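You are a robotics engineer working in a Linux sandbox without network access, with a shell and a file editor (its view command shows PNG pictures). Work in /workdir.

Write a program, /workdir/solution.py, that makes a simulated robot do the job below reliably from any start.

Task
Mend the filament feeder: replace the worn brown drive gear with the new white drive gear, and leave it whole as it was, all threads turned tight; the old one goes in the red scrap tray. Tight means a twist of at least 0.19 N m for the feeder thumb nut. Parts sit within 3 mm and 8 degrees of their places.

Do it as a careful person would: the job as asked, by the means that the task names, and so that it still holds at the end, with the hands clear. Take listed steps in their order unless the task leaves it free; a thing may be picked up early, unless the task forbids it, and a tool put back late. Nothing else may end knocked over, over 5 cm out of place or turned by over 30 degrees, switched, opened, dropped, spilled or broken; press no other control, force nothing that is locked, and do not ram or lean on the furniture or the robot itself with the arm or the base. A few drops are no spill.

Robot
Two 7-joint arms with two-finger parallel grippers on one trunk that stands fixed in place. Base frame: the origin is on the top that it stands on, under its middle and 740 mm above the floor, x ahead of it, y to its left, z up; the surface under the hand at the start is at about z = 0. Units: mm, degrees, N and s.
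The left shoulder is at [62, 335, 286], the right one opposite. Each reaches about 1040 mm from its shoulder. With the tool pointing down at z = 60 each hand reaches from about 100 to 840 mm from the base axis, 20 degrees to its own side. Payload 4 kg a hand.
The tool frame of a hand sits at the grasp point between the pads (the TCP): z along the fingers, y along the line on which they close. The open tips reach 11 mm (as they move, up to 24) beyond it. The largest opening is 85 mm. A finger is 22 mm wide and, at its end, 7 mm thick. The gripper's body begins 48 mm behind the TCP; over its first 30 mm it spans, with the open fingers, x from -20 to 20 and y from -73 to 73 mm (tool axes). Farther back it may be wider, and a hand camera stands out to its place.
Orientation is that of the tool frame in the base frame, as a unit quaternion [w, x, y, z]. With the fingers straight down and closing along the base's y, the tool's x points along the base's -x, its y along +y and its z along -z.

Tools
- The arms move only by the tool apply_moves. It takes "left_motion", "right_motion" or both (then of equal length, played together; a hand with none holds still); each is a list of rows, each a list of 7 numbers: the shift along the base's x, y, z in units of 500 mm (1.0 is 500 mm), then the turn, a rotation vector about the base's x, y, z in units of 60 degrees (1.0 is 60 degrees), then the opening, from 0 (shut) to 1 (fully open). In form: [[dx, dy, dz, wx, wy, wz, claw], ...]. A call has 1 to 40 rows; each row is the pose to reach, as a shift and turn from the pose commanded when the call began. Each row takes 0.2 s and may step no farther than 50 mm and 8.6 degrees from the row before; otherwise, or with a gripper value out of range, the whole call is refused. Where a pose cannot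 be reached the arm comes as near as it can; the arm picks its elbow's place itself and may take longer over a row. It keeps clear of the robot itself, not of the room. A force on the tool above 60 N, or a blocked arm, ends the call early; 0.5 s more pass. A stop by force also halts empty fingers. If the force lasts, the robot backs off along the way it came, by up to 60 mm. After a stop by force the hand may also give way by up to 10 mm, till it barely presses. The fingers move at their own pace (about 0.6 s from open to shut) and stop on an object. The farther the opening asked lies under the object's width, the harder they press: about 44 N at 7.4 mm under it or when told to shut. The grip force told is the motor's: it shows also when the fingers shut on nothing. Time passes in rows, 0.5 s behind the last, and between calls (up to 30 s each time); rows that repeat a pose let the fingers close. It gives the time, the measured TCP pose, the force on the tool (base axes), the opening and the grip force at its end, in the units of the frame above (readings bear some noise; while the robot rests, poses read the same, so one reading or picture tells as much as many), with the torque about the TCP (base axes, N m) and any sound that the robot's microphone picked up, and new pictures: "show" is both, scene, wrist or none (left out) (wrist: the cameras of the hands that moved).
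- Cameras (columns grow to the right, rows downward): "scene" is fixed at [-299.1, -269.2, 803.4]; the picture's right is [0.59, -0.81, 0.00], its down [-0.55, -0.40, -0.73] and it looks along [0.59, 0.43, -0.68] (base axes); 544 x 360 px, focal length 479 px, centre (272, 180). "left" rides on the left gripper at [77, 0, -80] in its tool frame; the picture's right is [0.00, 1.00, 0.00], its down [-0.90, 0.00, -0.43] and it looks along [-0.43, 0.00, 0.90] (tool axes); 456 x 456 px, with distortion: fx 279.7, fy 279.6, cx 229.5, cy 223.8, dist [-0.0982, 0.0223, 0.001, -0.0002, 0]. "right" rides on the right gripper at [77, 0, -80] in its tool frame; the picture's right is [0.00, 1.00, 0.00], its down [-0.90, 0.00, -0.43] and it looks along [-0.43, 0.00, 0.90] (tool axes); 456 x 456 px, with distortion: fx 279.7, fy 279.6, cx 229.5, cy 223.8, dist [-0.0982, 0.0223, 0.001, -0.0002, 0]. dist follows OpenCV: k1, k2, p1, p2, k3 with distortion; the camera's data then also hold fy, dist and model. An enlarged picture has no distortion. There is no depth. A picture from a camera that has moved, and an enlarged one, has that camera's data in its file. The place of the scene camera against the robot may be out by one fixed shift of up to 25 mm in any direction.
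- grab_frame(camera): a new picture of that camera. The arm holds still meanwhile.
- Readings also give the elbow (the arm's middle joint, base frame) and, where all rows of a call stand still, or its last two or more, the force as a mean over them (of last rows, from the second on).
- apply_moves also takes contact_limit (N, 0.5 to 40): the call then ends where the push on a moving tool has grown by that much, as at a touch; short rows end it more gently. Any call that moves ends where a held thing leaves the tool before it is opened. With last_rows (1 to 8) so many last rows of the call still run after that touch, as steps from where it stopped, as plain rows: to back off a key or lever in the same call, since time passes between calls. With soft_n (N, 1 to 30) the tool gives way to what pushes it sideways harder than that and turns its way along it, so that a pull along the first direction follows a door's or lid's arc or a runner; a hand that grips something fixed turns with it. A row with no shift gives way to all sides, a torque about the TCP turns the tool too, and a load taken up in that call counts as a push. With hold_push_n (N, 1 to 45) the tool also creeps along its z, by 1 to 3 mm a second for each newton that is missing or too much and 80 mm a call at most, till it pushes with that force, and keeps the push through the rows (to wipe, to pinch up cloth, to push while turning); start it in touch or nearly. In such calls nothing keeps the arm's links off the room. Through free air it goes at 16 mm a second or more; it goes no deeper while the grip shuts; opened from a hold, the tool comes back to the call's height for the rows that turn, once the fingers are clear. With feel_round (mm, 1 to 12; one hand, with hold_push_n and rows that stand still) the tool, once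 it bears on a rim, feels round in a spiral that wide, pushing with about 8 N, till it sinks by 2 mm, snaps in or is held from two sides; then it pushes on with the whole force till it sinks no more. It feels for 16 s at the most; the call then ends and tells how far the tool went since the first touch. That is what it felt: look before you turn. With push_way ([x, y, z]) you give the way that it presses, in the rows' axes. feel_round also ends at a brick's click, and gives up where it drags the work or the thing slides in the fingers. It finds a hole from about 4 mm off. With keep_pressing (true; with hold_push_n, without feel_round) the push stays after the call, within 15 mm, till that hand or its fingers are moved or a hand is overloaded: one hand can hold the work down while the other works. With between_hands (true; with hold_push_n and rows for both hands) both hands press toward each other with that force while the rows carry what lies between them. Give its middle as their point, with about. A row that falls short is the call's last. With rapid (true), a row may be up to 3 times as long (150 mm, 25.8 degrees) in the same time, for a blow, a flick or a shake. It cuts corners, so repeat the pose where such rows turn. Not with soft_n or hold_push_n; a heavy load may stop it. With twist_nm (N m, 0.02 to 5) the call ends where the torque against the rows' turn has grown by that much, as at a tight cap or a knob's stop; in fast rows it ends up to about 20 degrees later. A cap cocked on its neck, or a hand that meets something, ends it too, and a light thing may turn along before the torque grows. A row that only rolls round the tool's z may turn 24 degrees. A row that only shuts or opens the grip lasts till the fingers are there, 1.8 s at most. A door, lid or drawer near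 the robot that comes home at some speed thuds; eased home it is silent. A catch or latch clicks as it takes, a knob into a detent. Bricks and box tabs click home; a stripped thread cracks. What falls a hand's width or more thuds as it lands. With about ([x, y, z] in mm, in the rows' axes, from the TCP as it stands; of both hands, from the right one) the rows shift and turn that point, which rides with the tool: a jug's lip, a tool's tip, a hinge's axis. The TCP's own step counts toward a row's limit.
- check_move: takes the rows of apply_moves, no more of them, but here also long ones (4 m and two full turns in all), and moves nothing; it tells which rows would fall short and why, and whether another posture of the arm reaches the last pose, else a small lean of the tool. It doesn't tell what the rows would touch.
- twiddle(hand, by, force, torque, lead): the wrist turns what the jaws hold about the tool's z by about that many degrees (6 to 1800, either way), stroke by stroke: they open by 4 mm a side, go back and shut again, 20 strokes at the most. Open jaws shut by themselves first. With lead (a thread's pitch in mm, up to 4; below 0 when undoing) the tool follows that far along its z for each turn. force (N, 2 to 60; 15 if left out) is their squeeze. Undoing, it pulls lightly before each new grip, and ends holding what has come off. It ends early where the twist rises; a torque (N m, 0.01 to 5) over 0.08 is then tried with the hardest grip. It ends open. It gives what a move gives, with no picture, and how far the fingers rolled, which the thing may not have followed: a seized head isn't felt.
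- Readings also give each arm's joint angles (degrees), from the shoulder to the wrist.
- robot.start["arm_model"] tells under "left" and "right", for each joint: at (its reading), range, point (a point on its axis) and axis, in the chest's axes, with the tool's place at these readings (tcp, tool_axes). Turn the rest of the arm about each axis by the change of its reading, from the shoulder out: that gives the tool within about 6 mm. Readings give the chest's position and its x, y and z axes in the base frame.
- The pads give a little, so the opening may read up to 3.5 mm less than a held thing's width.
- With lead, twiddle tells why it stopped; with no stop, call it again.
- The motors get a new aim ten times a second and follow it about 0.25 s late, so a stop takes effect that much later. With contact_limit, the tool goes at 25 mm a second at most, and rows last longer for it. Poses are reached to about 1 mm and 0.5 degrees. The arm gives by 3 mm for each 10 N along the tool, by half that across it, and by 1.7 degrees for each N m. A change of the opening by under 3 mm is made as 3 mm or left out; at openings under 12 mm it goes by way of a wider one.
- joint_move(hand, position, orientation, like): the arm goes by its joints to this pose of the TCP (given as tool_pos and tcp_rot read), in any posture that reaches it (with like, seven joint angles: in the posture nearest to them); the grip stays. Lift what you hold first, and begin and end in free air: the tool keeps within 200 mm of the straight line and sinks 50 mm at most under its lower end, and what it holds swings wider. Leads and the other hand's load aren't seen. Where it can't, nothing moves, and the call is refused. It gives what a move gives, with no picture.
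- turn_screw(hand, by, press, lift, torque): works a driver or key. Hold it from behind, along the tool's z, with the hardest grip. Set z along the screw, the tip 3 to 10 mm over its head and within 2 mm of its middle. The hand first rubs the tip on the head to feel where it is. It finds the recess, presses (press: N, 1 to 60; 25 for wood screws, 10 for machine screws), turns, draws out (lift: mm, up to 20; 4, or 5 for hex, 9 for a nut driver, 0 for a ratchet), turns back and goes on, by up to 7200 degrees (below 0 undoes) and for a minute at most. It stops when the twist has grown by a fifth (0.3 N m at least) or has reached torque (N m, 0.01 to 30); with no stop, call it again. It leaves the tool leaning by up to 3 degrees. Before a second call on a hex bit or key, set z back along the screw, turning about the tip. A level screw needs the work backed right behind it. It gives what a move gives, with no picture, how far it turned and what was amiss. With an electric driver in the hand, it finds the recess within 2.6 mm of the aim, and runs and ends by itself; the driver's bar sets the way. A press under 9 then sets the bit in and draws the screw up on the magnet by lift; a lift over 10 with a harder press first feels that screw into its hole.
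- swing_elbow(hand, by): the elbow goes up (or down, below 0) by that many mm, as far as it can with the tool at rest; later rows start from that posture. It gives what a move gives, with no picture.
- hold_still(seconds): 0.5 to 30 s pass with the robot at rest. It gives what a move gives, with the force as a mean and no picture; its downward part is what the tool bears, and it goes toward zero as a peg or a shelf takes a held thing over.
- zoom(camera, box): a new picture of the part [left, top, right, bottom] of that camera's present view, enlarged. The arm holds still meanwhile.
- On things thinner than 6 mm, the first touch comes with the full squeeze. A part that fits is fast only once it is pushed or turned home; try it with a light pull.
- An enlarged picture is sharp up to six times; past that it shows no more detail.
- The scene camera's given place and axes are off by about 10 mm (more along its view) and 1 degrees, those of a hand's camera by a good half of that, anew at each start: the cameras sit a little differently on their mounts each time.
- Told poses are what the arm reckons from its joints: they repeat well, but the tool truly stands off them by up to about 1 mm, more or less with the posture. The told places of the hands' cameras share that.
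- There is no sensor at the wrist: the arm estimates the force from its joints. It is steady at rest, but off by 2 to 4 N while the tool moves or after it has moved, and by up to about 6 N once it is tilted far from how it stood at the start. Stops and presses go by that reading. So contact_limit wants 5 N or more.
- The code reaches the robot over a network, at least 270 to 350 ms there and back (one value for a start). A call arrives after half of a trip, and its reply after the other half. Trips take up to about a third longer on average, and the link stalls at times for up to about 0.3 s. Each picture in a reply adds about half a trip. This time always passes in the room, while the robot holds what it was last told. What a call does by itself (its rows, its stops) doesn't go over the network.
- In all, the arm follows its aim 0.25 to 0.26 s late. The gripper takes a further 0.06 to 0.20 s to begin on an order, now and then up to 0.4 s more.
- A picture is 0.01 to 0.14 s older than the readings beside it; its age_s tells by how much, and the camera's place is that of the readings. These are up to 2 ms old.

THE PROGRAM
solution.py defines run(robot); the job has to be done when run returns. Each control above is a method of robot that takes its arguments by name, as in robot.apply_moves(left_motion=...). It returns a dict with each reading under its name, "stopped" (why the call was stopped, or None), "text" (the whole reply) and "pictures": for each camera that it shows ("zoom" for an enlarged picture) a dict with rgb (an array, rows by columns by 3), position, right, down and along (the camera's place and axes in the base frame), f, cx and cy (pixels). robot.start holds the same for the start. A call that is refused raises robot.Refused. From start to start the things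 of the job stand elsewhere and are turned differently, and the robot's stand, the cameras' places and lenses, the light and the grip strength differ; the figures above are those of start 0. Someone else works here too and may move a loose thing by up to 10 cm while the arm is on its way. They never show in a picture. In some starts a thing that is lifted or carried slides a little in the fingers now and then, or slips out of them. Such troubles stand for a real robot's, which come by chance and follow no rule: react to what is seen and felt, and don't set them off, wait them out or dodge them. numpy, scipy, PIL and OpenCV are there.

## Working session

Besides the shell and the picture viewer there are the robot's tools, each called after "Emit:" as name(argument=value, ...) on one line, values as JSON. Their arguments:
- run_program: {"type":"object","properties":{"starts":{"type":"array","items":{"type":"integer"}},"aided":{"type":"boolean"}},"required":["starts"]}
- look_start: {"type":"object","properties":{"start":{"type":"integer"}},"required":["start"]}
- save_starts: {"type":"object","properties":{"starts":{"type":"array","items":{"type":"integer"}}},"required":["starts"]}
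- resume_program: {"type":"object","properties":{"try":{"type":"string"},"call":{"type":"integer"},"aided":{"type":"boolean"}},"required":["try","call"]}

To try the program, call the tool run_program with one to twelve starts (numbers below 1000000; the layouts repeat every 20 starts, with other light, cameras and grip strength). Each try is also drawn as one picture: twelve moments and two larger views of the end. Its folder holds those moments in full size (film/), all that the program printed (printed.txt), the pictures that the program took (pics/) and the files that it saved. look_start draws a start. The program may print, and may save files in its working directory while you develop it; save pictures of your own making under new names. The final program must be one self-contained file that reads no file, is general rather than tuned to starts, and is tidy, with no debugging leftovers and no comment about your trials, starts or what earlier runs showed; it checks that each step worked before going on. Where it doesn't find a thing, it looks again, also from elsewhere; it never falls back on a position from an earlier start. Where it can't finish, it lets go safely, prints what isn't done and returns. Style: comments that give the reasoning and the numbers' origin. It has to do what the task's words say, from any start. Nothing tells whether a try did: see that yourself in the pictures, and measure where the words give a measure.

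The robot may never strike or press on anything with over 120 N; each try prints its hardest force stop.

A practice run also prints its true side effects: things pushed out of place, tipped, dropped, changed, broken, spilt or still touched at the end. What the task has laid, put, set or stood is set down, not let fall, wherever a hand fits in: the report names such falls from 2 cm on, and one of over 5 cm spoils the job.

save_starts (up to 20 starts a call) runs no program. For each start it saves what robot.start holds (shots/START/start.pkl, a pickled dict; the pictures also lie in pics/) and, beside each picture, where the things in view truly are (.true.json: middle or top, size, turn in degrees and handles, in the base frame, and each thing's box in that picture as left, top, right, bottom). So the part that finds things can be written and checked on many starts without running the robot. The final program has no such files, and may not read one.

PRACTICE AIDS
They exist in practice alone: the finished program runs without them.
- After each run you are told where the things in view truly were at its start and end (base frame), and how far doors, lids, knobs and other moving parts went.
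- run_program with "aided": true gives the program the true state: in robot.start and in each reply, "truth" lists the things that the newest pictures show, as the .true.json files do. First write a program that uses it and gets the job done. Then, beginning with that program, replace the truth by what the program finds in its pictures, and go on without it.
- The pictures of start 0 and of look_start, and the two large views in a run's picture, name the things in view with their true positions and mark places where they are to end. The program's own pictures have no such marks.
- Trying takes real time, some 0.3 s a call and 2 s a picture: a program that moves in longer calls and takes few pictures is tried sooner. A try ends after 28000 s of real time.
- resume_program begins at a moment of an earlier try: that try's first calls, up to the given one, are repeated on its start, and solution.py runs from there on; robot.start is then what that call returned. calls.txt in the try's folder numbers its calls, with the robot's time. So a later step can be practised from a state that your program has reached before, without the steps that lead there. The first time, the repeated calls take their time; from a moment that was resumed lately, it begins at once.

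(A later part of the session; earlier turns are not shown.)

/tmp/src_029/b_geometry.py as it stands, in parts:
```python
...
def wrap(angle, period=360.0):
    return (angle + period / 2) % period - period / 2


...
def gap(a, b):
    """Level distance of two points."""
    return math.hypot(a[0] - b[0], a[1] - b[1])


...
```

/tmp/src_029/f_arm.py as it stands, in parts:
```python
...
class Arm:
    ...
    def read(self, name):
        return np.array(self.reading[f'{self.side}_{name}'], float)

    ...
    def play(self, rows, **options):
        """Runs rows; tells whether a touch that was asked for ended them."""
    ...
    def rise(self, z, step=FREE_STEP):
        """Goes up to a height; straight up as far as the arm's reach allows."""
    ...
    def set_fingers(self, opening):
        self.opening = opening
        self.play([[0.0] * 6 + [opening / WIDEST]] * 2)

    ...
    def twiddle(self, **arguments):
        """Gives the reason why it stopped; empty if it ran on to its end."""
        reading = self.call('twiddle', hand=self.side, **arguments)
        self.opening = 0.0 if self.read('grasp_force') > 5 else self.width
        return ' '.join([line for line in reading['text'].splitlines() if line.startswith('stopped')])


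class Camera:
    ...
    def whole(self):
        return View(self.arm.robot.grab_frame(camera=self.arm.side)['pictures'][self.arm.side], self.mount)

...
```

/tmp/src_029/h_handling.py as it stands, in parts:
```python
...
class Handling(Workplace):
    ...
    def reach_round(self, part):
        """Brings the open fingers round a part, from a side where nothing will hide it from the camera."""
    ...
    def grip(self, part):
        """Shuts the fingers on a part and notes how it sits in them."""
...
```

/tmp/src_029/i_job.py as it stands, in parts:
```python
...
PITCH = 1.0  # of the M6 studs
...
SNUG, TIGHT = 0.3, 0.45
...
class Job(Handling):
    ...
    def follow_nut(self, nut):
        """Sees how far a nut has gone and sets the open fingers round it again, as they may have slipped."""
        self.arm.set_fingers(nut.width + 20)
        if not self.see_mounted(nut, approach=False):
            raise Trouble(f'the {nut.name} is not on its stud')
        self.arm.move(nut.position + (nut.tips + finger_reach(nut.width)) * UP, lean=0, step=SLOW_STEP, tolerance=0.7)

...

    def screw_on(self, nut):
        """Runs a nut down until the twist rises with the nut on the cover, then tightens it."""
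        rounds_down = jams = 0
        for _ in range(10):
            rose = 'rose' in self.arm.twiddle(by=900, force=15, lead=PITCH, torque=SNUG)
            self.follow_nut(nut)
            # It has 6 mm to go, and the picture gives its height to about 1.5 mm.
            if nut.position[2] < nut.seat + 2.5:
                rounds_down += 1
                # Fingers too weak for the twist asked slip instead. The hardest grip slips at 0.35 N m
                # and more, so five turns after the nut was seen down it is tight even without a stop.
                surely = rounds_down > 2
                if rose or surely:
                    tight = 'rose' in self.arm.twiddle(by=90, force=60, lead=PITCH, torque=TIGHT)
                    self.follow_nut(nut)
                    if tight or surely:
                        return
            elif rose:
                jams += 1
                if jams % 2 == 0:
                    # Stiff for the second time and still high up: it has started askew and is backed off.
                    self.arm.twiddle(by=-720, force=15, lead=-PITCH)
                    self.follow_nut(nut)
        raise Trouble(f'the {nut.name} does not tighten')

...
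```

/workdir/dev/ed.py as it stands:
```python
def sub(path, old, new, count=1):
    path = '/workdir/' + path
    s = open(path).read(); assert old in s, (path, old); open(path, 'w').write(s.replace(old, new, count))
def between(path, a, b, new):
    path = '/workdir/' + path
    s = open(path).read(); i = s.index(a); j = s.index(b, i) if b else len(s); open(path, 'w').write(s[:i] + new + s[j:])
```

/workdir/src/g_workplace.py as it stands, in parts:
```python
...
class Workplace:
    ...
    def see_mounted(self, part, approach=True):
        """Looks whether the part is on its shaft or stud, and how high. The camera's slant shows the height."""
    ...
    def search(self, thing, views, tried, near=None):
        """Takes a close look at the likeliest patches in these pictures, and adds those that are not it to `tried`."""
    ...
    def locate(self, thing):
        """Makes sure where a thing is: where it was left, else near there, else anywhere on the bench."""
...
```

```bash
cd /workdir && cat dev/torque.py; grep -h -i "torq\|break" runs/028_start168/log.txt | cut -c1-420 | tail -8; cat src/f_arm.py | sed -n 1,240p
```

```text
# ---- dev only: how much twist undoes each nut at the end ----
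def _sweep(arm):
    out = []
    for k in range(14):
        arm.play([[0, 0, 0, 0, 0, 0.4 / 60, arm.opening / WIDEST]] * 4)
        out.append(float(arm.read('wrist_torque')[2]))
    return np.array(out)
def _breakaway(self, nut):
    self.reach_round(nut); arm = self.arm
    free = _sweep(arm); arm.set_fingers(0); held = _sweep(arm)
    L('BREAKAWAY', nut.name, 'peak %.2f' % (np.median(free[4:]) - held).max(), 'grip %.0f' % arm.read('grasp_force'), 'free', free.round(2).tolist(), 'held', held.round(2).tolist())
    arm.set_fingers(45); self.see_mounted(nut, approach=False); arm.rise(150)
_steps0 = Job.steps
Job.steps = lambda self: _steps0(self) + [('torque', lambda n: _breakaway(self, n), (n,)) for n in self.nuts]
 1186.7 c451   twiddle {'hand': 'right', 'by': 900, 'force': 15, 'lead': 1.0, 'torque': 0.3} [235.3, 28.0, 107.0] w 36.9 F [-1.6, 1.1, -1.4] T [-0.04, -0.16, 0.03] ['fingers rolled: 22.0', 'stopped: the twist at the wrist rose to the torque asked for']
 1198.9 c456   twiddle {'hand': 'right', 'by': 90, 'force': 60, 'lead': 1.0, 'torque': 0.45} [234.6, 28.2, 106.7] w 37.5 F [-1.5, 1.4, -0.1] T [-0.12, -0.17, 0.07] ['fingers rolled: 90.0']
 1304.1 c490   twiddle {'hand': 'right', 'by': 900, 'force': 15, 'lead': 1.0, 'torque': 0.3} [235.3, 171.8, 111.0] w 37.5 F [-1.2, -0.5, -1.0] T [0.09, -0.09, -0.05] ['fingers rolled: 900.0']
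 1367.9 c495   twiddle {'hand': 'right', 'by': 900, 'force': 15, 'lead': 1.0, 'torque': 0.3} [235.4, 172.1, 109.4] w 37.5 F [-0.9, 0.6, 0.6] T [-0.09, -0.07, -0.01] ['fingers rolled: 750.0']
 1426.9 c502   twiddle {'hand': 'right', 'by': 900, 'force': 15, 'lead': 1.0, 'torque': 0.3} [235.5, 171.2, 108.9] w 37.2 F [-2.1, 0.7, 0.4] T [-0.18, -0.28, -0.08] ['fingers rolled: 502.0', 'stopped: the twist at the wrist rose to the torque asked for']
 1445.3 c507   twiddle {'hand': 'right', 'by': 90, 'force': 60, 'lead': 1.0, 'torque': 0.45} [234.7, 172.4, 107.3] w 36.9 F [-1.1, 1.4, 0.4] T [-0.1, -0.22, 0.02] ['fingers rolled: 17.0', 'stopped: the twist at the wrist rose to the torque asked for']
 1584.4 c604 BREAKAWAY thumb nut by the wheel peak 0.36 grip 39 free [0.04, 0.04, 0.02, 0.03, -0.02, -0.01, 0.0, 0.01, 0.01, 0.01, 0.05, 0.04, 0.01, -0.01] held [0.13, -0.21, -0.24, -0.19, -0.01, -0.25, -0.07, -0.07, -0.1, 0.01, -0.35, -0.19, -0.11, -0.2]
 1643.4 c642 BREAKAWAY thumb nut by the gear peak 0.26 grip 38 free [0.07, 0.08, 0.1, 0.11, 0.14, 0.13, 0.11, 0.12, 0.07, 0.06, 0.08, 0.07, 0.07, 0.09] held [-0.04, -0.1, 0.07, -0.06, 0.26, -0.03, 0.05, -0.17, -0.09, -0.09, 0.06, 0.19, -0.01, -0.06]


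# ---------------------------------------------------------------------------
# The arm and its camera
# ---------------------------------------------------------------------------

class Trouble(Exception):
    """A step went wrong; a fresh look and another try may mend it."""


class OutOfReach(Trouble):
    """The arm fell short of a pose."""


WIDEST = 85.0
# Rows take 0.2 s: steps in mm a row.
FREE_STEP, CARRY_STEP, SLOW_STEP = 45.0, 28.0, 4.0
# The force reading is off by up to 4 N in motion, so a touch is told from 6.5 N.
TOUCH = 6.5


def posture(bearing, lean=0.0):
    """The tool's axes, fingers down: the camera toward `bearing`, the wrist leaning that way by `lean`."""
    return turn('z', bearing - 180) @ turn('y', -lean) @ np.diag([-1.0, 1.0, -1.0])


def finger_reach(opening):
    """How far the tips stand beyond the TCP; measured by touching the table."""
    return float(np.interp(opening, [32, 40, 60, WIDEST], [24, 23, 19.5, 11]))


def hand_points(opening):
    """Points on the hand's underside, in tool axes."""
    half, tips = opening / 2, finger_reach(opening)

    def slab(x_low, x_high, y_low, y_high, z):
        xs = np.linspace(x_low, x_high, 2 + int((x_high - x_low) / 5))
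        ys = np.linspace(y_low, y_high, 2 + int((y_high - y_low) / 5))
        return lattice(xs, np.r_[ys, -ys], [z])

    return np.vstack([
        slab(-11, 11, half, half + 8, tips), slab(-12, 12, half, half + 16, tips - 12),  # fingers
        slab(-16, 16, half, half + 32, tips - 35), slab(-20, 20, 0, min(half + 48, 73), -36),  # their links
        slab(-60, 45, 0, 40, -75), slab(45, 110, 0, 20, -66),  # body and camera
        *(ring(58, z).points for z in (-130, -200, -280))])  # wrist


class Arm:
    """One arm, steered by position, bearing and lean from its measured pose."""

    def __init__(self, robot, side):
        self.robot, self.side, self.reading = robot, side, robot.start
        self.foot = np.add(robot.start['chest position'], robot.start['arm_model'][side]['point'][0])
        self.opening = WIDEST
        self.heard = ''

    def read(self, name):
        return np.array(self.reading[f'{self.side}_{name}'], float)

    @property
    def position(self):
        return self.read('tool_pos')

    @property
    def rotation(self):
        return Rotation.from_quat(np.roll(self.read('tcp_rot'), -1)).as_matrix()

    @property
    def width(self):
        return float(self.read('gripper_width'))

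    @property
    def bearing(self):
        """Counted on past a full turn as the wrist is: joint 7 is about the bearing less the arm's heading."""
        wrist = heading(self.position - self.foot) + self.read('joint angles')[6]
        return wrist + wrap(heading(self.rotation[:, 1]) + 90 - wrist)

    @property
    def lean(self):
        local = posture(self.bearing).T @ self.rotation[:, 2]
        return -math.degrees(math.atan2(local[0], local[2]))

    def unwound(self, bearing, position):
        """This bearing within the wrist's range at `position`, or None near the range's ends (175)."""
        ahead = heading(position - self.foot)
        return ahead + wrap(bearing - ahead) if abs(wrap(bearing - ahead)) < 165 else None

    def call(self, control, **arguments):
        try:
            self.reading = getattr(self.robot, control)(**arguments)
        except self.robot.Refused as refusal:
            raise Trouble(refusal) from refusal
        self.heard += ' '.join(line for line in self.reading['text'].splitlines() if line.startswith('heard'))
        return self.reading

    def rows(self, poses):
        """Rows for a list of (position, bearing, lean)."""
        rows = []
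        for position, bearing, lean in poses:
            turned = to_vector(posture(bearing, lean) @ self.rotation.T)
            if abs(turned[2] - (bearing - self.bearing)) > 180:
                # Past half a turn the shortest rotation vector points the wrong way round.
                turned *= 1 - 360 / np.linalg.norm(turned)
            rows.append([*map(float, (position - self.position) / 500), *map(float, turned / 60), self.opening / WIDEST])
        return rows

    @staticmethod
    def between(start, end, step, turn_step):
        """Poses from after `start` up to `end`."""
        count = math.ceil(max(np.linalg.norm(end[0] - start[0]) / step, 1e-3,
                              math.hypot(end[1] - start[1], end[2] - start[2]) / turn_step))
        return [tuple(a + (b - a) * k / count for a, b in zip(start, end)) for k in range(1, count + 1)]

    @property
    def pose(self):
        return self.position, self.bearing, self.lean

    def play(self, rows, **options):
        """Runs rows; tells whether a touch that was asked for ended them."""
        # A hand that was pushed out of its posture gets back into it by steps of under 8.6 degrees.
        count = math.ceil(60 * np.linalg.norm(rows[0][3:6]) / 8.5)
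        rows = ([[value * k / count for value in rows[0][:6]] + rows[0][6:] for k in range(1, count)] + rows)[:40]
        stopped = self.call('apply_moves', **{f'{self.side}_motion': rows}, **options)['stopped']
        if stopped and 'as much as was asked' not in stopped:
            raise Trouble(stopped)
        return bool(stopped)

    def move(self, position, bearing=None, lean=None, step=FREE_STEP, tolerance=1.5):
        """Goes straight to a pose.

        After a push the commanded pose lies deeper than the measured one, and an
        unreachable pose is missed silently, so the move is repeated until it holds.
        """
        goal = (np.asarray(position, float), self.bearing if bearing is None else bearing,
                self.lean if lean is None else lean)
        arrivals = 0
        while arrivals < 3:
            poses = self.between(self.pose, goal, step, 7.5)
            # A row's turn is a rotation vector, so a call stays under half a turn.
            count = 20 if abs(goal[1] - self.bearing) > 150 else 40
            before = self.pose
            self.play(self.rows(poses[:count]))
            stuck = np.linalg.norm(self.position - before[0]) < 5 and abs(self.bearing - before[1]) < 5
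            arrivals += len(poses) <= count or stuck
            miss = np.linalg.norm(self.position - goal[0])
            twist = np.linalg.norm(to_vector(posture(*goal[1:]) @ self.rotation.T))
            if miss <= tolerance and twist <= tolerance:
                return
        if max(miss, twist) > max(tolerance, 2.0):
            raise OutOfReach(f'the {self.side} hand stays {miss:.0f} mm and {twist:.0f} degrees short of its aim')

    def rise(self, z, step=FREE_STEP):
        """Goes up to a height; straight up as far as the arm's reach allows."""
        try:
            if z > self.position[2] + 1:
                self.move(at_height(self.position, z), step=step)
        except OutOfReach:
            # Low down it is a lean that ends the reach. Higher up, over all but the leaflet, the hand may also
            # come in to between 300 and 520 mm from the arm's foot, where it reaches every height.
            span = gap(self.position, self.foot)
            share = np.clip(span, 300, 520) / span if self.position[2] > 150 else 1.0
            self.move(at_height(self.foot + share * (self.position - self.foot), z), lean=0.0, step=step)

    def feel(self, position, bearing=None, lean=None, limit=TOUCH, step=3.0):
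        """Goes slowly toward a pose until something is touched; tells whether it was."""
        goal = (position, self.bearing if bearing is None else bearing, self.lean if lean is None else lean)
        step = max(step, np.linalg.norm(position - self.position) / 39)
        return self.play(self.rows(self.between(self.pose, goal, step, 2.0)), contact_limit=limit)

    def nudge(self, shift):
        """Shifts the commanded pose, so that the pull on something that holds adds up from call to call."""
        self.play([[*map(float, shift / 500), 0.0, 0.0, 0.0, self.opening / WIDEST]] * 2)

    def push(self, force, seconds):
        self.play([[0.0] * 6 + [self.opening / WIDEST]] * round(5 * seconds), hold_push_n=force)

    def set_fingers(self, opening):
        self.opening = opening
        self.play([[0.0] * 6 + [opening / WIDEST]] * 2)

    def tidy_elbow(self):
        """Brings the elbow back up once it has wandered aside (joint 3), before a joint runs into its end."""
        # With joints 1 and 3 each half a turn on, the arm stands the same.
        if abs(wrap(self.read('joint angles')[2], 180)) > 50:
            self.call('swing_elbow', hand=self.side, by=200)

    @property
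    def flipped(self):
        """Whether the shoulder or the wrist has gone over to its mirror posture, in which the joints' ends lie ahead."""
        joints = self.read('joint angles')
        return abs(joints[2]) > 100 or (abs(joints[4]) > 90 and joints[5] < 0)

    def unflip(self):
        """Goes by the joints to a pose ahead of the shoulder, so high that the tool may sink 50 mm on its way."""
        self.rise(TALL + 100)
        self.call('joint_move', hand=self.side, position=at_height(self.foot + [330, 0, 0], TALL + 100).tolist(),
                  orientation=np.roll(Rotation.from_matrix(posture(90)).as_quat(), 1).tolist(),
                  like=[0, 5, 0, 85, 0, 90, 90])

    def can_go(self, waypoints):
        """Whether the arm follows these poses from where it is."""
        poses = [self.pose]
        for waypoint in waypoints:
            poses += self.between(poses[-1], waypoint, 150, 45)
        return 'every row is in reach' in self.robot.check_move(**{f'{self.side}_motion': self.rows(poses[1:])})['text']

    def twiddle(self, **arguments):
        """Gives the reason why it stopped; empty if it ran on to its end."""
        reading = self.call('twiddle', hand=self.side, **arguments)
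        self.opening = 0.0 if self.read('grasp_force') > 5 else self.width
        return ' '.join([line for line in reading['text'].splitlines() if line.startswith('stopped')])


class Camera:
    """The camera on an arm's hand."""

    def __init__(self, arm):
        self.arm, self.mount = arm, np.zeros(6)
        first = View(arm.reading['pictures'][arm.side], self.mount)
        self.data = first.picture
        self.offset, self.axes = (first.position - arm.position) @ arm.rotation, arm.rotation.T @ first.told_axes

    def whole(self):
        return View(self.arm.robot.grab_frame(camera=self.arm.side)['pictures'][self.arm.side], self.mount)

    def close(self, points, margin):
        """An enlarged picture of these points, with `margin` mm round them."""
        # The arm creeps by half a millimetre after a move; picture and reading have to agree.
        self.arm.call('hold_still', seconds=0.5)
        points = np.reshape(points, (-1, 3))
        right, down, along = (self.arm.rotation @ self.axes).T
        now = View(dict(self.data, position=self.arm.position + self.arm.rotation @ self.offset,
                        right=right, down=down, along=along), self.mount)
        pixels, side = now.project(points), min(now.rgb.shape[:2])
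        low, high = pixels.min(0), pixels.max(0)
        # Past six times an enlargement shows no more.
        size = int(np.clip((high - low).max() + 2 * margin / now.pixel_size(points.mean(0)), side / 5, side))
        left, top = (int(corner) for corner in np.clip((low + high - size) / 2, 0, side - size))
        reply = self.arm.robot.zoom(camera=self.arm.side, box=[left, top, left + size, top + size])
        return View(reply['pictures']['zoom'], self.mount)
```

```bash
cd /workdir && python3 - <<'E'
import glob,re
for f in sorted(glob.glob('runs/02[789]_*/log.txt')):
    L=open(f).read().split('\n'); out=[]
    step=None; cur=None
    for l in L:
        m=re.search(r'put_on thumb nut by the (\w+)',l)
        if m: cur=m[1]; out.append('\n   '+cur)
        elif 'put_on' in l or 'scrap' in l and 'accept' not in l: cur=None
        if cur:
            m=re.search(r'accept True thumb nut.*mid (\[.*?\]).*TRUE (.*)',l)
            if m:
                mid=eval(m[1]); T=eval(m[2]); t=min(T,key=lambda t:abs(t[0][0]-mid[0])+abs(t[0][1]-mid[1])); out.append('[z%d y%d]'%(t[0][2],t[1]))
            m=re.search(r"twiddle.*'by': (-?\d+).*rolled: (-?\d+)",l)
            if m: out.append('%s/%s%s'%(m[2],m[1],'R' if 'rose' in l else ''))
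    if out: print(f.split('/')[1],' '.join(out))
E
```

```text
028_start168 
   gear [z7 y80] 900/900 [z89 y-101] 770/900 [z87 y-152] 476/900R [z86 y78] 90/90 [z86 y68] 22/900R [z86 y68] 90/90 [z86 y67] [z86 y67] 
   wheel [z7 y-93] 900/900 [z89 y85] 750/900 [z87 y53] 502/900R [z86 y-112] 17/90R [z86 y-115] [z86 y-115]
028_start170 
   gear [z7 y87] 900/900 [z89 y-98] 900/900 [z87 y79] 336/900R [z86 y82] 90/90 [z86 y73] 1/900R [z86 y73] 90/90 [z86 y72] [z86 y72] 
   wheel [z7 y-91] 900/900 [z89 y87] 900/900 [z87 y-95] 342/900R [z86 y-106] 90/90 [z86 y-117] 60/900R [z86 y-118] 90/90 [z86 y-119] [z86 y-119]
028_start171 
   gear [z7 y89] 900/900 [z89 y-93] 900/900 [z87 y86] 336/900R [z86 y85] 1/90R [z86 y79] [z86 y79] 
   wheel [z7 y-91] 900/900 [z89 y88] 900/900 [z87 y-93] 352/900R [z86 y-106] 1/90R [z86 y-113] [z86 y-113]
028_start172 
   gear [z7 y90] 900/900 [z89 y-89] 900/900 [z87 y91] 352/900R [z86 y87] 17/90R [z86 y82] [z86 y82] 
   wheel [z7 y-92] 900/900 [z89 y86] 900/900 [z87 y-97] 332/900R [z86 y-104] 17/90R [z86 y-115] [z86 y-115]
028_start175 
   gear [z7 y87] 
   gear [z7 y87] 900/900 [z89 y-99] 900/900 [z87 y80] 342/900R [z86 y80] 17/90R [z86 y74] [z86 y74] 
   wheel [z7 y88] 900/900 [z89 y-93] 900/900 [z87 y86] 332/900R [z86 y78] 90/90 [z86 y65] 1/900R [z86 y65] 90/90 [z86 y64] [z86 y64]
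028_start178 
   gear [z7 y88] 900/900 [z89 y-93] 770/900 [z87 y-144] 476/900R [z86 y87] 1/90R [z86 y80] [z86 y80] 
   wheel [z7 y87] 900/900 [z89 y-92] 750/900 [z87 y-122] 501/900R [z86 y58] 1/90R [z86 y49] [z86 y49]
028_start179 
   gear [z7 y77] 900/900 [z89 y-103] 900/900 [z87 y77] 352/900R [z86 y76] 19/90R [z86 y68] [z86 y68] 
   wheel [z7 y90] 900/900 [z89 y-91] 900/900 [z87 y89] 332/900R [z86 y80] 16/90R [z86 y68] [z86 y68]
028_start181 
   gear [z7 y90] 900/900 [z89 y-90] 740/900 [z87 y-111] 502/900R [z86 y91] 90/90 [z86 y75] 0/900R [z86 y75] 90/90 [z86 y74] [z86 y74] 
   wheel [z7 y-88] 900/900 [z89 y95] 900/900 [z87 y-81] 382/900R [z86 y-109] 15/90R [z86 y-110] [z86 y-110]
029_start185 
   gear [z7 y87] 900/900 [z89 y-98] 770/900 [z87 y-149] 476/900R [z86 y82] 90/90 [z86 y74] 1/900R [z86 y75] 90/90 [z86 y73] [z86 y73] 
   wheel [z7 y88] 900/900 [z89 y-95] 900/900 [z87 y83] 342/900R [z86 y69] 47/90R [z86 y65] [z86 y65]
029_start186 
   gear [z7 y87] 900/900 [z89 y-103] 900/900 [z87 y77] 336/900R [z86 y74] 90/90 [z86 y63] 2/900R [z86 y63] 22/90R [z86 y63] [z86 y63] 
   wheel [z7 y-89] 900/900 [z89 y92] 900/900 [z87 y-86] 342/900R [z86 y-104] 12/90R [z86 y-101] [z86 y-101]
029_start187 
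   gear [z7 y87] 900/900 [z89 y-96] 780/900 [z87 y-159] 450/900R [z86 y82] 17/90R [z86 y76] [z86 y76] 
   wheel [z7 y89] 900/900 [z89 y-91] 900/900 [z87 y90] 352/900R [z86 y77] 62/90R [z86 y65] [z86 y65]
029_start188 
   gear [z7 y88] 900/900 [z89 y-98] 770/900 [z87 y-151] 476/900R [z86 y80] 17/90R [z86 y74] [z86 y74] 
   wheel [z7 y-91] 900/900 [z89 y81] 900/900 [z87 y-101] 352/900R [z86 y-109] 90/90 [z86 y-119] 2/900R [z86 y-114] 78/90R [z86 y-119] [z86 y-119]
029_start190 
   gear [z7 y78] 
   gear [z7 y78] 900/900 [z89 y-102] 760/900 [z87 y-143] 476/900R [z86 y76] 21/90R [z86 y70] [z86 y70] 
   wheel [z7 y-89] 900/900 [z89 y92] 900/900 [z87 y-87] 344/900R [z86 y-111] 90/90 [z86 y-116] 1/900R [z86 y-116] 90/90 [z86 y-117] [z86 y-117]
029_start191 
   gear [z7 y88] 900/900 [z89 y-93] 760/900 [z87 y-133] 476/900R [z86 y88] 1/90R [z86 y79] [z86 y79] 
   wheel [z7 y-92] 900/900 [z89 y87] 900/900 [z87 y-95] 342/900R [z86 y-106] 1/90R [z86 y-111] [z86 y-111]
029_start192 
   gear [z7 y87] 900/900 [z89 y-100] 900/900 [z87 y79] 351/900R [z86 y78] 21/90R [z86 y71] [z86 y71] 
   wheel [z7 y-92] 900/900 [z89 y86] 900/900 [z87 y-95] 332/900R [z86 y-102] 1/90R [z86 y-113] [z86 y-113]
029_start193 
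   gear [z7 y86] 900/900 [z89 y-98] 760/900 [z87 y-140] 476/900R [z86 y81] 90/90 [z86 y75] 22/900R [z86 y75] 90/90 [z86 y74] [z86 y74] 
   wheel [z7 y-90] 900/900 [z89 y90] 900/900 [z87 y-90] 349/900R [z86 y-110] 75/90R [z86 y-114] [z86 y-114]
029_start194 
   gear [z7 y87] 900/900 [z89 y-98] 900/900 [z87 y80] 336/900R [z86 y80] 21/90R [z86 y75] [z86 y75] 
   wheel [z7 y-90] 900/900 [z89 y82] 900/900 [z87 y-98] 351/900R [z86 y-111] 79/90R [z86 y-118] [z86 y-118]
029_start196 
   gear [z7 y88] 900/900 [z89 y-92] 780/900 [z87 y-153] 476/900R [z86 y85] 1/90R [z86 y79] [z86 y79] 
   wheel [z7 y86] 900/900 [z89 y-76] 900/900 [z87 y103] 390/900R [z86 y62] 90/90 [z86 y58] 1/900R [z86 y58] 62/90R [z86 y57] [z86 y57]
029_start197 
   gear [z7 y91] 900/900 [z89 y-88] 900/900 [z87 y94] 342/900R [z86 y86] 1/90R [z86 y82] [z86 y82] 
   wheel [z7 y88] 900/900 [z89 y-92] 900/900 [z87 y87] 332/900R [z86 y79] 2/90R [z86 y67] [z86 y67]
```

```bash
cd /workdir && python3 - <<'E'
exec(open('/workdir/dev/ed.py').read())
between('src/i_job.py','''                    tight = 'rose' in self.arm.twiddle(by=90''','''            elif rose:''','''                    # A single stop may come early, by the reading's scatter, so it is tightened twice.
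                    stops = [self.turn_nut(nut, by=90, force=60, lead=PITCH, torque=TIGHT) for _ in range(2)]
                    if any(stops) or surely:
                        return
''')
sub('src/i_job.py','''            rose = 'rose' in self.arm.twiddle(by=900, force=15, lead=PITCH, torque=SNUG)
            self.follow_nut(nut)
''','''            rose = self.turn_nut(nut, by=900, force=15, lead=PITCH, torque=SNUG)
''')
sub('src/i_job.py','''                    self.arm.twiddle(by=-720, force=15, lead=-PITCH)
                    self.follow_nut(nut)
''','''                    self.turn_nut(nut, by=-720, force=15, lead=-PITCH)
''')
sub('src/i_job.py','''    def screw_on(self, nut):''','''    def turn_nut(self, nut, **how):
        """Turns a nut on its stud and sees where it then is; tells whether the twist rose."""
        rose = 'rose' in self.arm.twiddle(**how)
        self.follow_nut(nut)
        return rose

    def screw_on(self, nut):''')
E
cat > dev/torque.py <<'E'

# ---- dev only: twist against the nut's true turn ----
def _yaw(self, nut):
    self.camera.whole()
    T = [t for t in _S['truth'] if 'nut' in t['name']]
    return min(T, key=lambda t: gap(np.array(t['centre']), nut.position))['yaw']
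def _curve(self, nut):
    arm = self.arm
    self.locate(nut); self.reach_round(nut); self.grip(nut); self.held = None
    self.turn_nut(nut, by=-120, force=15, lead=-PITCH)
    self.screw_on(nut); Y = _yaw(self, nut)
    self.turn_nut(nut, by=-36, force=15, lead=-PITCH)
    arm.set_fingers(0); out = []
    for k in range(26):
        T = []
        for j in range(8):
            arm.play([[0, 0, 0, 0, 0, -0.25 / 60, 0.0]]); T.append(float(arm.read('wrist_torque')[2]))
        out.append((round(wrap(Y - _yaw(self, nut))), round(float(np.mean(T)), 2)))
    L('CURVE', 'grip %.0f' % arm.read('grasp_force'), 'final', Y, out)
    arm.set_fingers(45); self.see_mounted(nut, approach=False); arm.rise(150)
_steps0 = Job.steps
def _steps1(self):
    S = _steps0(self)
    return S[:1] + [('torque', lambda n: _curve(self, n), (self.nuts[1],))] + S[1:]
Job.steps = _steps1
E
sed -i 's/_S\[.clock.\] < 1700/_S["clock"] < 2100/' dev/chaos.py; cat dev/chaos.py dev/torque.py > /tmp/extra.py; dev/build.sh dbg /tmp/extra.py
```

```text
2045 solution.py
```

Emit:
run_program(starts=[200,201,202,203,204,205,206,207], aided=true)

```text
start 200: the program ran to its end; ended at 1219 s after 719 calls; force stops 0; side effects: none; picture: runs/030_start200/film.png
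truly, at the start (base frame, mm): new white drive gear middle [273.0, 76.0, 16.0], turned 160.0 degrees; orange gear cover middle [185.0, 200.0, 80.0], turned -90.0 degrees; feeder thumb nut middle [185.0, 272.0, 86.0], turned -90.0 degrees; feeder thumb nut middle [185.0, 128.0, 86.0], turned -90.0 degrees; yellow feed wheel middle [185.0, 220.0, 94.0], turned -90.0 degrees; worn brown drive gear middle [185.0, 180.0, 50.0], turned -90.0 degrees; red scrap tray inside top [300.0, -200.0, 4.0], turned -90.0 degrees; leaflet middle [496.0, 242.0, 133.0], turned -100.0 degrees; gear peg middle [180.0, 0.0, 9.0], turned -90.0 degrees; red scrap tray middle [300.0, -200.0, 14.0], turned -90.0 degrees
truly, at the end (base frame, mm): 
Stopped: 3.10421840546015 is not a number from -3 to 3. Not done: drop; drop; drop; drop; drop; drop; drop; drop.

start 201: the program ran to its end; ended at 2378 s after 1207 calls; force stops 0; side effects: none; picture: runs/030_start201/film.png
truly, at the start (base frame, mm): new white drive gear middle [304.0, 44.0, 16.0], turned -86.0 degrees; orange gear cover middle [185.0, 200.0, 80.0], turned -90.0 degrees; feeder thumb nut middle [185.0, 272.0, 86.0], turned -90.0 degrees; feeder thumb nut middle [185.0, 128.0, 86.0], turned -90.0 degrees; yellow feed wheel middle [185.0, 220.0, 94.0], turned -90.0 degrees; worn brown drive gear middle [185.0, 180.0, 50.0], turned -90.0 degrees; red scrap tray inside top [300.0, -200.0, 4.0], turned -90.0 degrees; leaflet middle [504.0, 150.0, 133.0], turned -97.0 degrees; gear peg middle [180.0, 0.0, 9.0], turned -90.0 degrees; red scrap tray middle [300.0, -200.0, 14.0], turned -90.0 degrees
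truly, at the end (base frame, mm): steel pinion middle [185.0, 220.0, 46.0], turned -72.0 degrees; new white drive gear middle [303.0, 45.0, 16.0], turned -86.0 degrees; thrust bearing middle [315.0, 4.0, 4.0], turned -111.0 degrees; orange gear cover middle [420.0, -190.0, 6.0], turned -90.0 degrees; feeder thumb nut middle [311.0, 188.0, 7.0], turned 168.0 degrees; feeder thumb nut middle [460.0, -379.0, 7.0], turned -148.0 degrees; yellow feed wheel middle [317.0, -116.0, 12.0], turned -29.0 degrees; worn brown drive gear middle [185.0, 179.0, 50.0], turned -88.0 degrees; red scrap tray inside top [300.0, -201.0, 4.0], turned -90.0 degrees; red scrap tray middle [300.0, -201.0, 14.0], turned -90.0 degrees; gear peg middle [180.0, 0.0, 9.0], turned -90.0 degrees; leaflet middle [504.0, 150.0, 133.0], turned -97.0 degrees
The feeder is mended and the old gear is in the scrap tray.

start 202: the program ran to its end; ended at 2036 s after 1274 calls; force stops 0; side effects: none; picture: runs/030_start202/film.png
truly, at the start (base frame, mm): new white drive gear middle [378.0, 126.0, 16.0], turned -60.0 degrees; orange gear cover middle [235.0, 200.0, 80.0], turned -90.0 degrees; feeder thumb nut middle [235.0, 272.0, 86.0], turned -90.0 degrees; feeder thumb nut middle [235.0, 128.0, 86.0], turned -90.0 degrees; yellow feed wheel middle [235.0, 220.0, 94.0], turned -90.0 degrees; worn brown drive gear middle [235.0, 180.0, 50.0], turned -90.0 degrees; red scrap tray inside top [350.0, -200.0, 4.0], turned -90.0 degrees; gear peg middle [344.0, 88.0, 9.0], turned -94.0 degrees; leaflet middle [599.0, 253.0, 133.0], turned -97.0 degrees; red scrap tray middle [350.0, -200.0, 14.0], turned -90.0 degrees
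truly, at the end (base frame, mm): steel pinion middle [235.0, 220.0, 46.0], turned -72.0 degrees; new white drive gear middle [131.0, 173.0, 16.0], turned 19.0 degrees; thrust bearing middle [95.0, 131.0, 4.0], turned -80.0 degrees; orange gear cover middle [150.0, 273.0, 6.0], turned -71.0 degrees; feeder thumb nut middle [80.0, 153.0, 7.0], turned 105.0 degrees; feeder thumb nut middle [518.0, -281.0, 7.0], turned -97.0 degrees; yellow feed wheel middle [492.0, -231.0, 10.0], turned 52.0 degrees; worn brown drive gear middle [235.0, 180.0, 50.0], turned -90.0 degrees; red scrap tray inside top [350.0, -200.0, 4.0], turned -90.0 degrees; gear peg middle [344.0, 88.0, 9.0], turned -94.0 degrees
The feeder is mended and the old gear is in the scrap tray.

start 203: the program ran to its end; ended at 2695 s after 1607 calls; force stops 0; side effects: none; picture: runs/030_start203/film.png
truly, at the start (base frame, mm): new white drive gear middle [359.0, 104.0, 16.0], turned 159.0 degrees; orange gear cover middle [235.0, 150.0, 80.0], turned -90.0 degrees; feeder thumb nut middle [235.0, 222.0, 86.0], turned -90.0 degrees; feeder thumb nut middle [235.0, 78.0, 86.0], turned -90.0 degrees; yellow feed wheel middle [235.0, 170.0, 94.0], turned -90.0 degrees; worn brown drive gear middle [235.0, 130.0, 50.0], turned -90.0 degrees; red scrap tray inside top [350.0, -250.0, 4.0], turned -90.0 degrees; leaflet middle [619.0, 287.0, 133.0], turned -101.0 degrees; gear peg middle [230.0, -50.0, 9.0], turned -90.0 degrees; red scrap tray middle [350.0, -250.0, 14.0], turned -90.0 degrees
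truly, at the end (base frame, mm): steel pinion middle [235.0, 170.0, 46.0], turned -72.0 degrees; new white drive gear middle [430.0, 114.0, 16.0], turned 158.0 degrees; thrust bearing middle [293.0, 99.0, 11.0], turned 81.0 degrees; orange gear cover middle [371.0, -48.0, 6.0], turned -90.0 degrees; feeder thumb nut middle [461.0, -140.0, 7.0], turned -56.0 degrees; feeder thumb nut middle [529.0, -161.0, 7.0], turned 33.0 degrees; yellow feed wheel middle [116.0, 255.0, 10.0], turned 96.0 degrees; worn brown drive gear middle [235.0, 130.0, 50.0], turned -91.0 degrees; red scrap tray inside top [350.0, -250.0, 4.0], turned -90.0 degrees; red scrap tray middle [350.0, -250.0, 14.0], turned -90.0 degrees; gear peg middle [230.0, -50.0, 9.0], turned -90.0 degrees
The feeder is mended and the old gear is in the scrap tray.

start 204: the program ran to its end; ended at 2466 s after 1352 calls; force stops 0; side effects: fe bearing on the floor; picture: runs/030_start204/film.png
truly, at the start (base frame, mm): steel pinion middle [235.0, 70.0, 46.0], turned -72.0 degrees; new white drive gear middle [100.0, -126.0, 16.0], turned -144.0 degrees; orange gear cover middle [235.0, 50.0, 80.0], turned -90.0 degrees; feeder thumb nut middle [235.0, 122.0, 86.0], turned -90.0 degrees; feeder thumb nut middle [235.0, -22.0, 86.0], turned -90.0 degrees; yellow feed wheel middle [235.0, 70.0, 94.0], turned -90.0 degrees; worn brown drive gear middle [235.0, 30.0, 50.0], turned -90.0 degrees; red scrap tray inside top [350.0, -350.0, 4.0], turned -90.0 degrees; leaflet middle [630.0, -62.0, 133.0], turned -93.0 degrees; red scrap tray middle [350.0, -350.0, 14.0], turned -90.0 degrees; gear peg middle [230.0, -150.0, 9.0], turned -90.0 degrees
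truly, at the end (base frame, mm): steel pinion middle [235.0, 70.0, 46.0], turned -72.0 degrees; new white drive gear middle [100.0, -126.0, 16.0], turned -144.0 degrees; orange gear cover middle [131.0, 141.0, 6.0], turned -90.0 degrees; feeder thumb nut middle [390.0, 91.0, 7.0], turned -105.0 degrees; feeder thumb nut middle [341.0, 20.0, 7.0], turned -32.0 degrees; yellow feed wheel middle [371.0, 144.0, 10.0], turned -56.0 degrees; worn brown drive gear middle [235.0, 30.0, 50.0], turned -90.0 degrees; red scrap tray inside top [350.0, -350.0, 4.0], turned -90.0 degrees; red scrap tray middle [350.0, -350.0, 14.0], turned -90.0 degrees; gear peg middle [230.0, -150.0, 9.0], turned -90.0 degrees; leaflet middle [630.0, -62.0, 133.0], turned -93.0 degrees
The feeder is mended and the old gear is in the scrap tray.

start 205: the program ran to its end; ended at 2179 s after 1991 calls; force stops 0; side effects: none; picture: runs/030_start205/film.png
truly, at the start (base frame, mm): steel pinion middle [135.0, 70.0, 46.0], turned -72.0 degrees; new white drive gear middle [213.0, -134.0, 16.0], turned -152.0 degrees; orange gear cover middle [135.0, 50.0, 80.0], turned -90.0 degrees; feeder thumb nut middle [135.0, 122.0, 86.0], turned -90.0 degrees; feeder thumb nut middle [135.0, -22.0, 86.0], turned -90.0 degrees; yellow feed wheel middle [135.0, 70.0, 94.0], turned -90.0 degrees; worn brown drive gear middle [135.0, 30.0, 50.0], turned -90.0 degrees; red scrap tray inside top [250.0, -350.0, 4.0], turned -90.0 degrees; leaflet middle [492.0, -65.0, 133.0], turned -80.0 degrees; red scrap tray middle [250.0, -350.0, 14.0], turned -90.0 degrees; gear peg middle [130.0, -150.0, 9.0], turned -90.0 degrees
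truly, at the end (base frame, mm): steel pinion middle [135.0, 70.0, 46.0], turned -72.0 degrees; new white drive gear middle [213.0, -134.0, 16.0], turned -152.0 degrees; thrust bearing middle [135.0, 27.0, 79.0], turned -77.0 degrees; orange gear cover middle [280.0, 189.0, 6.0], turned -91.0 degrees; feeder thumb nut middle [200.0, 201.0, 7.0], turned 85.0 degrees; feeder thumb nut middle [240.0, 10.0, 7.0], turned 58.0 degrees; yellow feed wheel middle [250.0, 70.0, 10.0], turned -90.0 degrees; worn brown drive gear middle [135.0, 29.0, 50.0], turned -90.0 degrees; red scrap tray inside top [250.0, -350.0, 4.0], turned -90.0 degrees; gear peg middle [130.0, -150.0, 9.0], turned -90.0 degrees
Stopped: the thrust bearing was not found. Not done: off; drop; drop; drop; drop; drop; drop; drop; drop.

start 206: the program ran to its end; ended at 2488 s after 1847 calls; force stops 0; side effects: none; picture: runs/030_start206/film.png
truly, at the start (base frame, mm): new white drive gear middle [151.0, 2.0, 16.0], turned -85.0 degrees; orange gear cover middle [235.0, 150.0, 80.0], turned -90.0 degrees; feeder thumb nut middle [235.0, 222.0, 86.0], turned -90.0 degrees; feeder thumb nut middle [235.0, 78.0, 86.0], turned -90.0 degrees; yellow feed wheel middle [235.0, 170.0, 94.0], turned -90.0 degrees; worn brown drive gear middle [235.0, 130.0, 50.0], turned -90.0 degrees; red scrap tray inside top [350.0, -250.0, 4.0], turned -90.0 degrees; leaflet middle [544.0, 133.0, 133.0], turned -74.0 degrees; gear peg middle [230.0, -50.0, 9.0], turned -90.0 degrees; red scrap tray middle [350.0, -250.0, 14.0], turned -90.0 degrees
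truly, at the end (base frame, mm): steel pinion middle [235.0, 170.0, 46.0], turned -72.0 degrees; new white drive gear middle [151.0, 2.0, 16.0], turned -85.0 degrees; thrust bearing middle [117.0, 276.0, 4.0], turned 132.0 degrees; orange gear cover middle [340.0, 30.0, 6.0], turned -90.0 degrees; feeder thumb nut middle [219.0, 321.0, 7.0], turned -94.0 degrees; feeder thumb nut middle [123.0, 323.0, 7.0], turned -86.0 degrees; yellow feed wheel middle [534.0, -288.0, 10.0], turned -60.0 degrees; worn brown drive gear middle [235.0, 130.0, 50.0], turned -90.0 degrees; red scrap tray inside top [350.0, -250.0, 4.0], turned -90.0 degrees; leaflet middle [544.0, 133.0, 133.0], turned -74.0 degrees; gear peg middle [230.0, -50.0, 9.0], turned -90.0 degrees
Stopped: 3.102 is not a number from -3 to 3. Not done: drop; drop; drop; drop; drop.

start 207: the program ran to its end; ended at 2146 s after 1122 calls; force stops 0; side effects: none; picture: runs/030_start207/film.png
truly, at the start (base frame, mm): new white drive gear middle [347.0, -195.0, 16.0], turned 22.0 degrees; orange gear cover middle [235.0, 50.0, 80.0], turned -90.0 degrees; feeder thumb nut middle [235.0, 122.0, 86.0], turned -90.0 degrees; feeder thumb nut middle [235.0, -22.0, 86.0], turned -90.0 degrees; yellow feed wheel middle [235.0, 70.0, 94.0], turned -90.0 degrees; worn brown drive gear middle [235.0, 30.0, 50.0], turned -90.0 degrees; red scrap tray inside top [350.0, -350.0, 4.0], turned -90.0 degrees; leaflet middle [554.0, 103.0, 133.0], turned -109.0 degrees; red scrap tray middle [350.0, -350.0, 14.0], turned -90.0 degrees; gear peg middle [230.0, -150.0, 9.0], turned -90.0 degrees
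truly, at the end (base frame, mm): new white drive gear middle [347.0, -195.0, 16.0], turned 22.0 degrees; orange gear cover middle [340.0, 131.0, 6.0], turned -90.0 degrees; feeder thumb nut middle [516.0, -321.0, 7.0], turned -102.0 degrees; feeder thumb nut middle [450.0, -439.0, 7.0], turned -55.0 degrees; yellow feed wheel middle [451.0, -304.0, 10.0], turned -52.0 degrees; worn brown drive gear middle [235.0, 29.0, 50.0], turned -90.0 degrees; red scrap tray inside top [350.0, -350.0, 4.0], turned -90.0 degrees; red scrap tray middle [350.0, -350.0, 14.0], turned -90.0 degrees
The feeder is mended and the old gear is in the scrap tray.
```

```bash
cd /workdir && for r in runs/030_*; do echo "== $r"; grep -E "CURVE|RESULT|drop failed" $r/log.txt | cut -c9-330; done
```

```text
== runs/030_start200
c334 CURVE grip 44 final -113.0 [(-27, 0.0), (-25, -0.02), (-24, -0.05), (-23, -0.04), (-21, 0.02), (-20, 0.02), (-18, 0.05), (-17, 0.05), (-16, 0.11), (-14, 0.12), (-13, 0.19), (-11, 0.16), (-10, 0.2), (-9, 0.1), (-7, 0.17), (-6, 0.21), (-5, 0.21), (-4, 0.1), (-3, 0.11), (-2, 0.21), (-1, 0.15), (-1, 0.04), (-1, 0.0), (-
== runs/030_start201
c354 CURVE grip 50 final -118.0 [(-6, 0.06), (-6, 0.1), (-6, 0.22), (-5, 0.27), (-5, 0.26), (-4, 0.2), (-3, 0.27), (-2, 0.32), (-2, 0.25), (-1, 0.32), (-1, 0.25), (-1, 0.29), (-1, 0.33), (0, 0.29), (0, 0.2), (0, 0.21), (1, 0.38), (1, 0.38), (2, 0.28), (3, 0.22), (4, 0.25), (4, 0.12), (5, 0.16), (5, 0.08), (5, 0.22), (5, 
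c620 RESULT feed wheel tumble OK 104s  TRUE [([487.0, -310.0, 10.0], -101.0, 0)]
c717 RESULT thumb nut by the wheel tumble OK 124s  TRUE [([311.0, 188.0, 7.0], 168.0, 0), ([261.0, -38.0, 7.0], 102.0, 0)]
c763 RESULT thrust bearing tumble OK 40s  TRUE [([315.0, 4.0, 4.0], -111.0, 0)]
c1019 RESULT thumb nut by the gear edge OK 404s  TRUE [([311.0, 188.0, 7.0], 168.0, 0), ([460.0, -380.0, 27.0], -148.0, 1)]
c1204 RESULT feed wheel edge FAILED the hand has no room there or does not reach 316s  TRUE [([317.0, -116.0, 12.0], -29.0, 52)]
== runs/030_start202
c336 CURVE grip 38 final -113.0 [(-32, 0.04), (-31, 0.01), (-29, -0.0), (-27, 0.12), (-25, 0.23), (-23, 0.29), (-22, 0.07), (-20, 0.21), (-18, 0.19), (-17, 0.05), (-15, 0.14), (-14, 0.21), (-13, 0.19), (-11, 0.24), (-10, 0.18), (-9, 0.16), (-7, 0.2), (-6, 0.13), (-5, 0.16), (-4, 0.23), (-4, 0.32), (-3, 0.28), (-3, 0.26),
c595 RESULT feed wheel tumble OK 104s  TRUE [([497.0, -200.0, 10.0], -68.0, 0)]
c636 RESULT thumb nut by the wheel tumble OK 33s  TRUE [([83.0, 153.0, 7.0], 104.0, 0), ([230.0, 42.0, 7.0], -122.0, 0)]
c681 RESULT thrust bearing tumble OK 38s  TRUE [([111.0, 70.0, 4.0], -93.0, 0)]
c809 RESULT thumb nut by the gear edge OK 204s  TRUE [([83.0, 153.0, 7.0], 104.0, 0), ([518.0, -281.0, 7.0], -97.0, 0)]
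c983 RESULT feed wheel edge OK 192s  TRUE [([492.0, -231.0, 10.0], 52.0, 0)]
c1022 RESULT thrust bearing edge OK 30s  TRUE [([97.0, 133.0, 4.0], -81.0, 0)]
c1062 RESULT white drive gear edge OK 29s  TRUE [([136.0, 175.0, 16.0], 11.0, 0)]
c1274 RESULT gear cover edge FAILED the hand has no room there or does not reach 26s  TRUE [([150.0, 273.0, 6.0], -71.0, 180)]
== runs/030_start203
c357 CURVE grip 41 final -116.0 [(-22, 0.04), (-22, 0.04), (-21, 0.06), (-20, 0.04), (-19, 0.1), (-18, 0.07), (-17, 0.16), (-15, 0.17), (-14, 0.12), (-13, 0.2), (-12, 0.17), (-11, 0.15), (-11, 0.21), (-11, 0.12), (-10, 0.13), (-10, 0.12), (-10, 0.11), (-9, 0.12), (-9, 0.15), (-8, 0.07), (-8, 0.2), (-7, 0.22), (-6, 0.17),
c987 RESULT feed wheel tumble FAILED deadline 461s  TRUE [([116.0, 255.0, 10.0], 96.0, 180)]
c1078 RESULT thumb nut by the wheel tumble OK 118s  TRUE [([461.0, -140.0, 7.0], -56.0, 0), ([310.0, 1.0, 7.0], -123.0, 0)]
c1121 RESULT thrust bearing tumble OK 37s  TRUE [([351.0, 279.0, 4.0], 90.0, 180)]
c1200 RESULT thumb nut by the gear edge OK 105s  TRUE [([461.0, -140.0, 7.0], -56.0, 0), ([529.0, -161.0, 7.0], 33.0, 0)]
c1606 RESULT thrust bearing edge FAILED deadline 679s  TRUE []
== runs/030_start204
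c348 CURVE grip 46 final -114.0 [(-25, 0.12), (-24, 0.07), (-23, 0.08), (-21, 0.12), (-20, 0.05), (-18, 0.11), (-16, 0.06), (-15, -0.04), (-14, 0.13), (-12, 0.08), (-11, 0.08), (-9, 0.08), (-8, 0.15), (-6, 0.19), (-5, 0.1), (-3, 0.13), (-2, 0.1), (-1, 0.18), (0, 0.23), (0, 0.27), (1, 0.24), (1, 0.22), (2, 0.16), (2, 0.07
c623 RESULT feed wheel tumble OK 137s  TRUE [([361.0, 180.0, 30.0], 81.0, 0)]
c733 RESULT thumb nut by the wheel tumble OK 159s  TRUE [([390.0, 91.0, 27.0], -104.0, 1), ([301.0, -97.0, 7.0], -122.0, 0)]
c775 RESULT thrust bearing tumble OK 35s  TRUE [([341.0, 88.0, 4.0], 87.0, 180)]
c941 RESULT thumb nut by the gear edge OK 258s  TRUE [([390.0, 91.0, 7.0], -105.0, 0), ([340.0, 20.0, 26.0], -32.0, 0)]
c1028 RESULT feed wheel edge OK 109s  TRUE [([371.0, 144.0, 10.0], -56.0, 0)]
c1351 RESULT thrust bearing edge FAILED deadline 526s  TRUE []
== runs/030_start205
c339 CURVE grip 51 final -115.0 [(-32, -0.03), (-30, -0.02), (-28, -0.04), (-27, 0.02), (-25, -0.11), (-24, 0.02), (-22, 0.09), (-21, 0.1), (-19, 0.04), (-17, 0.12), (-16, 0.18), (-15, 0.16), (-13, 0.25), (-11, 0.22), (-10, 0.23), (-9, 0.2), (-7, 0.24), (-6, 0.25), (-5, 0.21), (-4, 0.18), (-3, 0.27), (-2, 0.31), (-2, 0.3
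== runs/030_start206
c338 CURVE grip 49 final -115.0 [(-26, 0.22), (-25, 0.24), (-24, 0.27), (-22, 0.23), (-21, 0.31), (-19, 0.33), (-18, 0.27), (-16, 0.28), (-15, 0.27), (-13, 0.32), (-12, 0.43), (-11, 0.31), (-9, 0.38), (-8, 0.46), (-7, 0.37), (-6, 0.45), (-4, 0.49), (-3, 0.46), (-3, 0.39), (-2, 0.4), (-2, 0.39), (-2, 0.36), (-1, 0.26), (-
c663 RESULT feed wheel tumble OK 108s  TRUE [([534.0, -288.0, 10.0], -60.0, 0)]
c710 RESULT thumb nut by the wheel tumble OK 34s  TRUE [([219.0, 321.0, 7.0], -94.0, 0), ([480.0, -310.0, 7.0], -79.0, 0)]
c1607 RESULT thrust bearing tumble FAILED deadline 616s  TRUE []
== runs/030_start207
c335 CURVE grip 50 final -116.0 [(-13, 0.04), (-13, 0.19), (-12, 0.09), (-11, 0.21), (-9, 0.19), (-9, 0.13), (-8, 0.19), (-8, 0.15), (-7, 0.24), (-7, 0.22), (-7, 0.15), (-7, 0.09), (-7, 0.03), (-6, 0.04), (-6, 0.21), (-5, 0.26), (-4, 0.3), (-3, 0.34), (-2, 0.34), (-1, 0.29), (0, 0.28), (0, 0.28), (1, 0.18), (1, 0.16), (2
c599 RESULT feed wheel tumble OK 101s  TRUE [([488.0, -362.0, 10.0], -54.0, 0)]
c733 RESULT thumb nut by the wheel tumble OK 217s  TRUE [([516.0, -321.0, 7.0], -102.0, 0), ([301.0, -100.0, 7.0], -125.0, 0)]
c1033 RESULT thrust bearing tumble OK 447s  TRUE [([271.0, 201.0, 24.0], -77.0, 0)]
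c1120 RESULT thumb nut by the gear edge OK 105s  TRUE [([516.0, -321.0, 7.0], -102.0, 0), ([450.0, -439.0, 28.0], -55.0, 0)]
```

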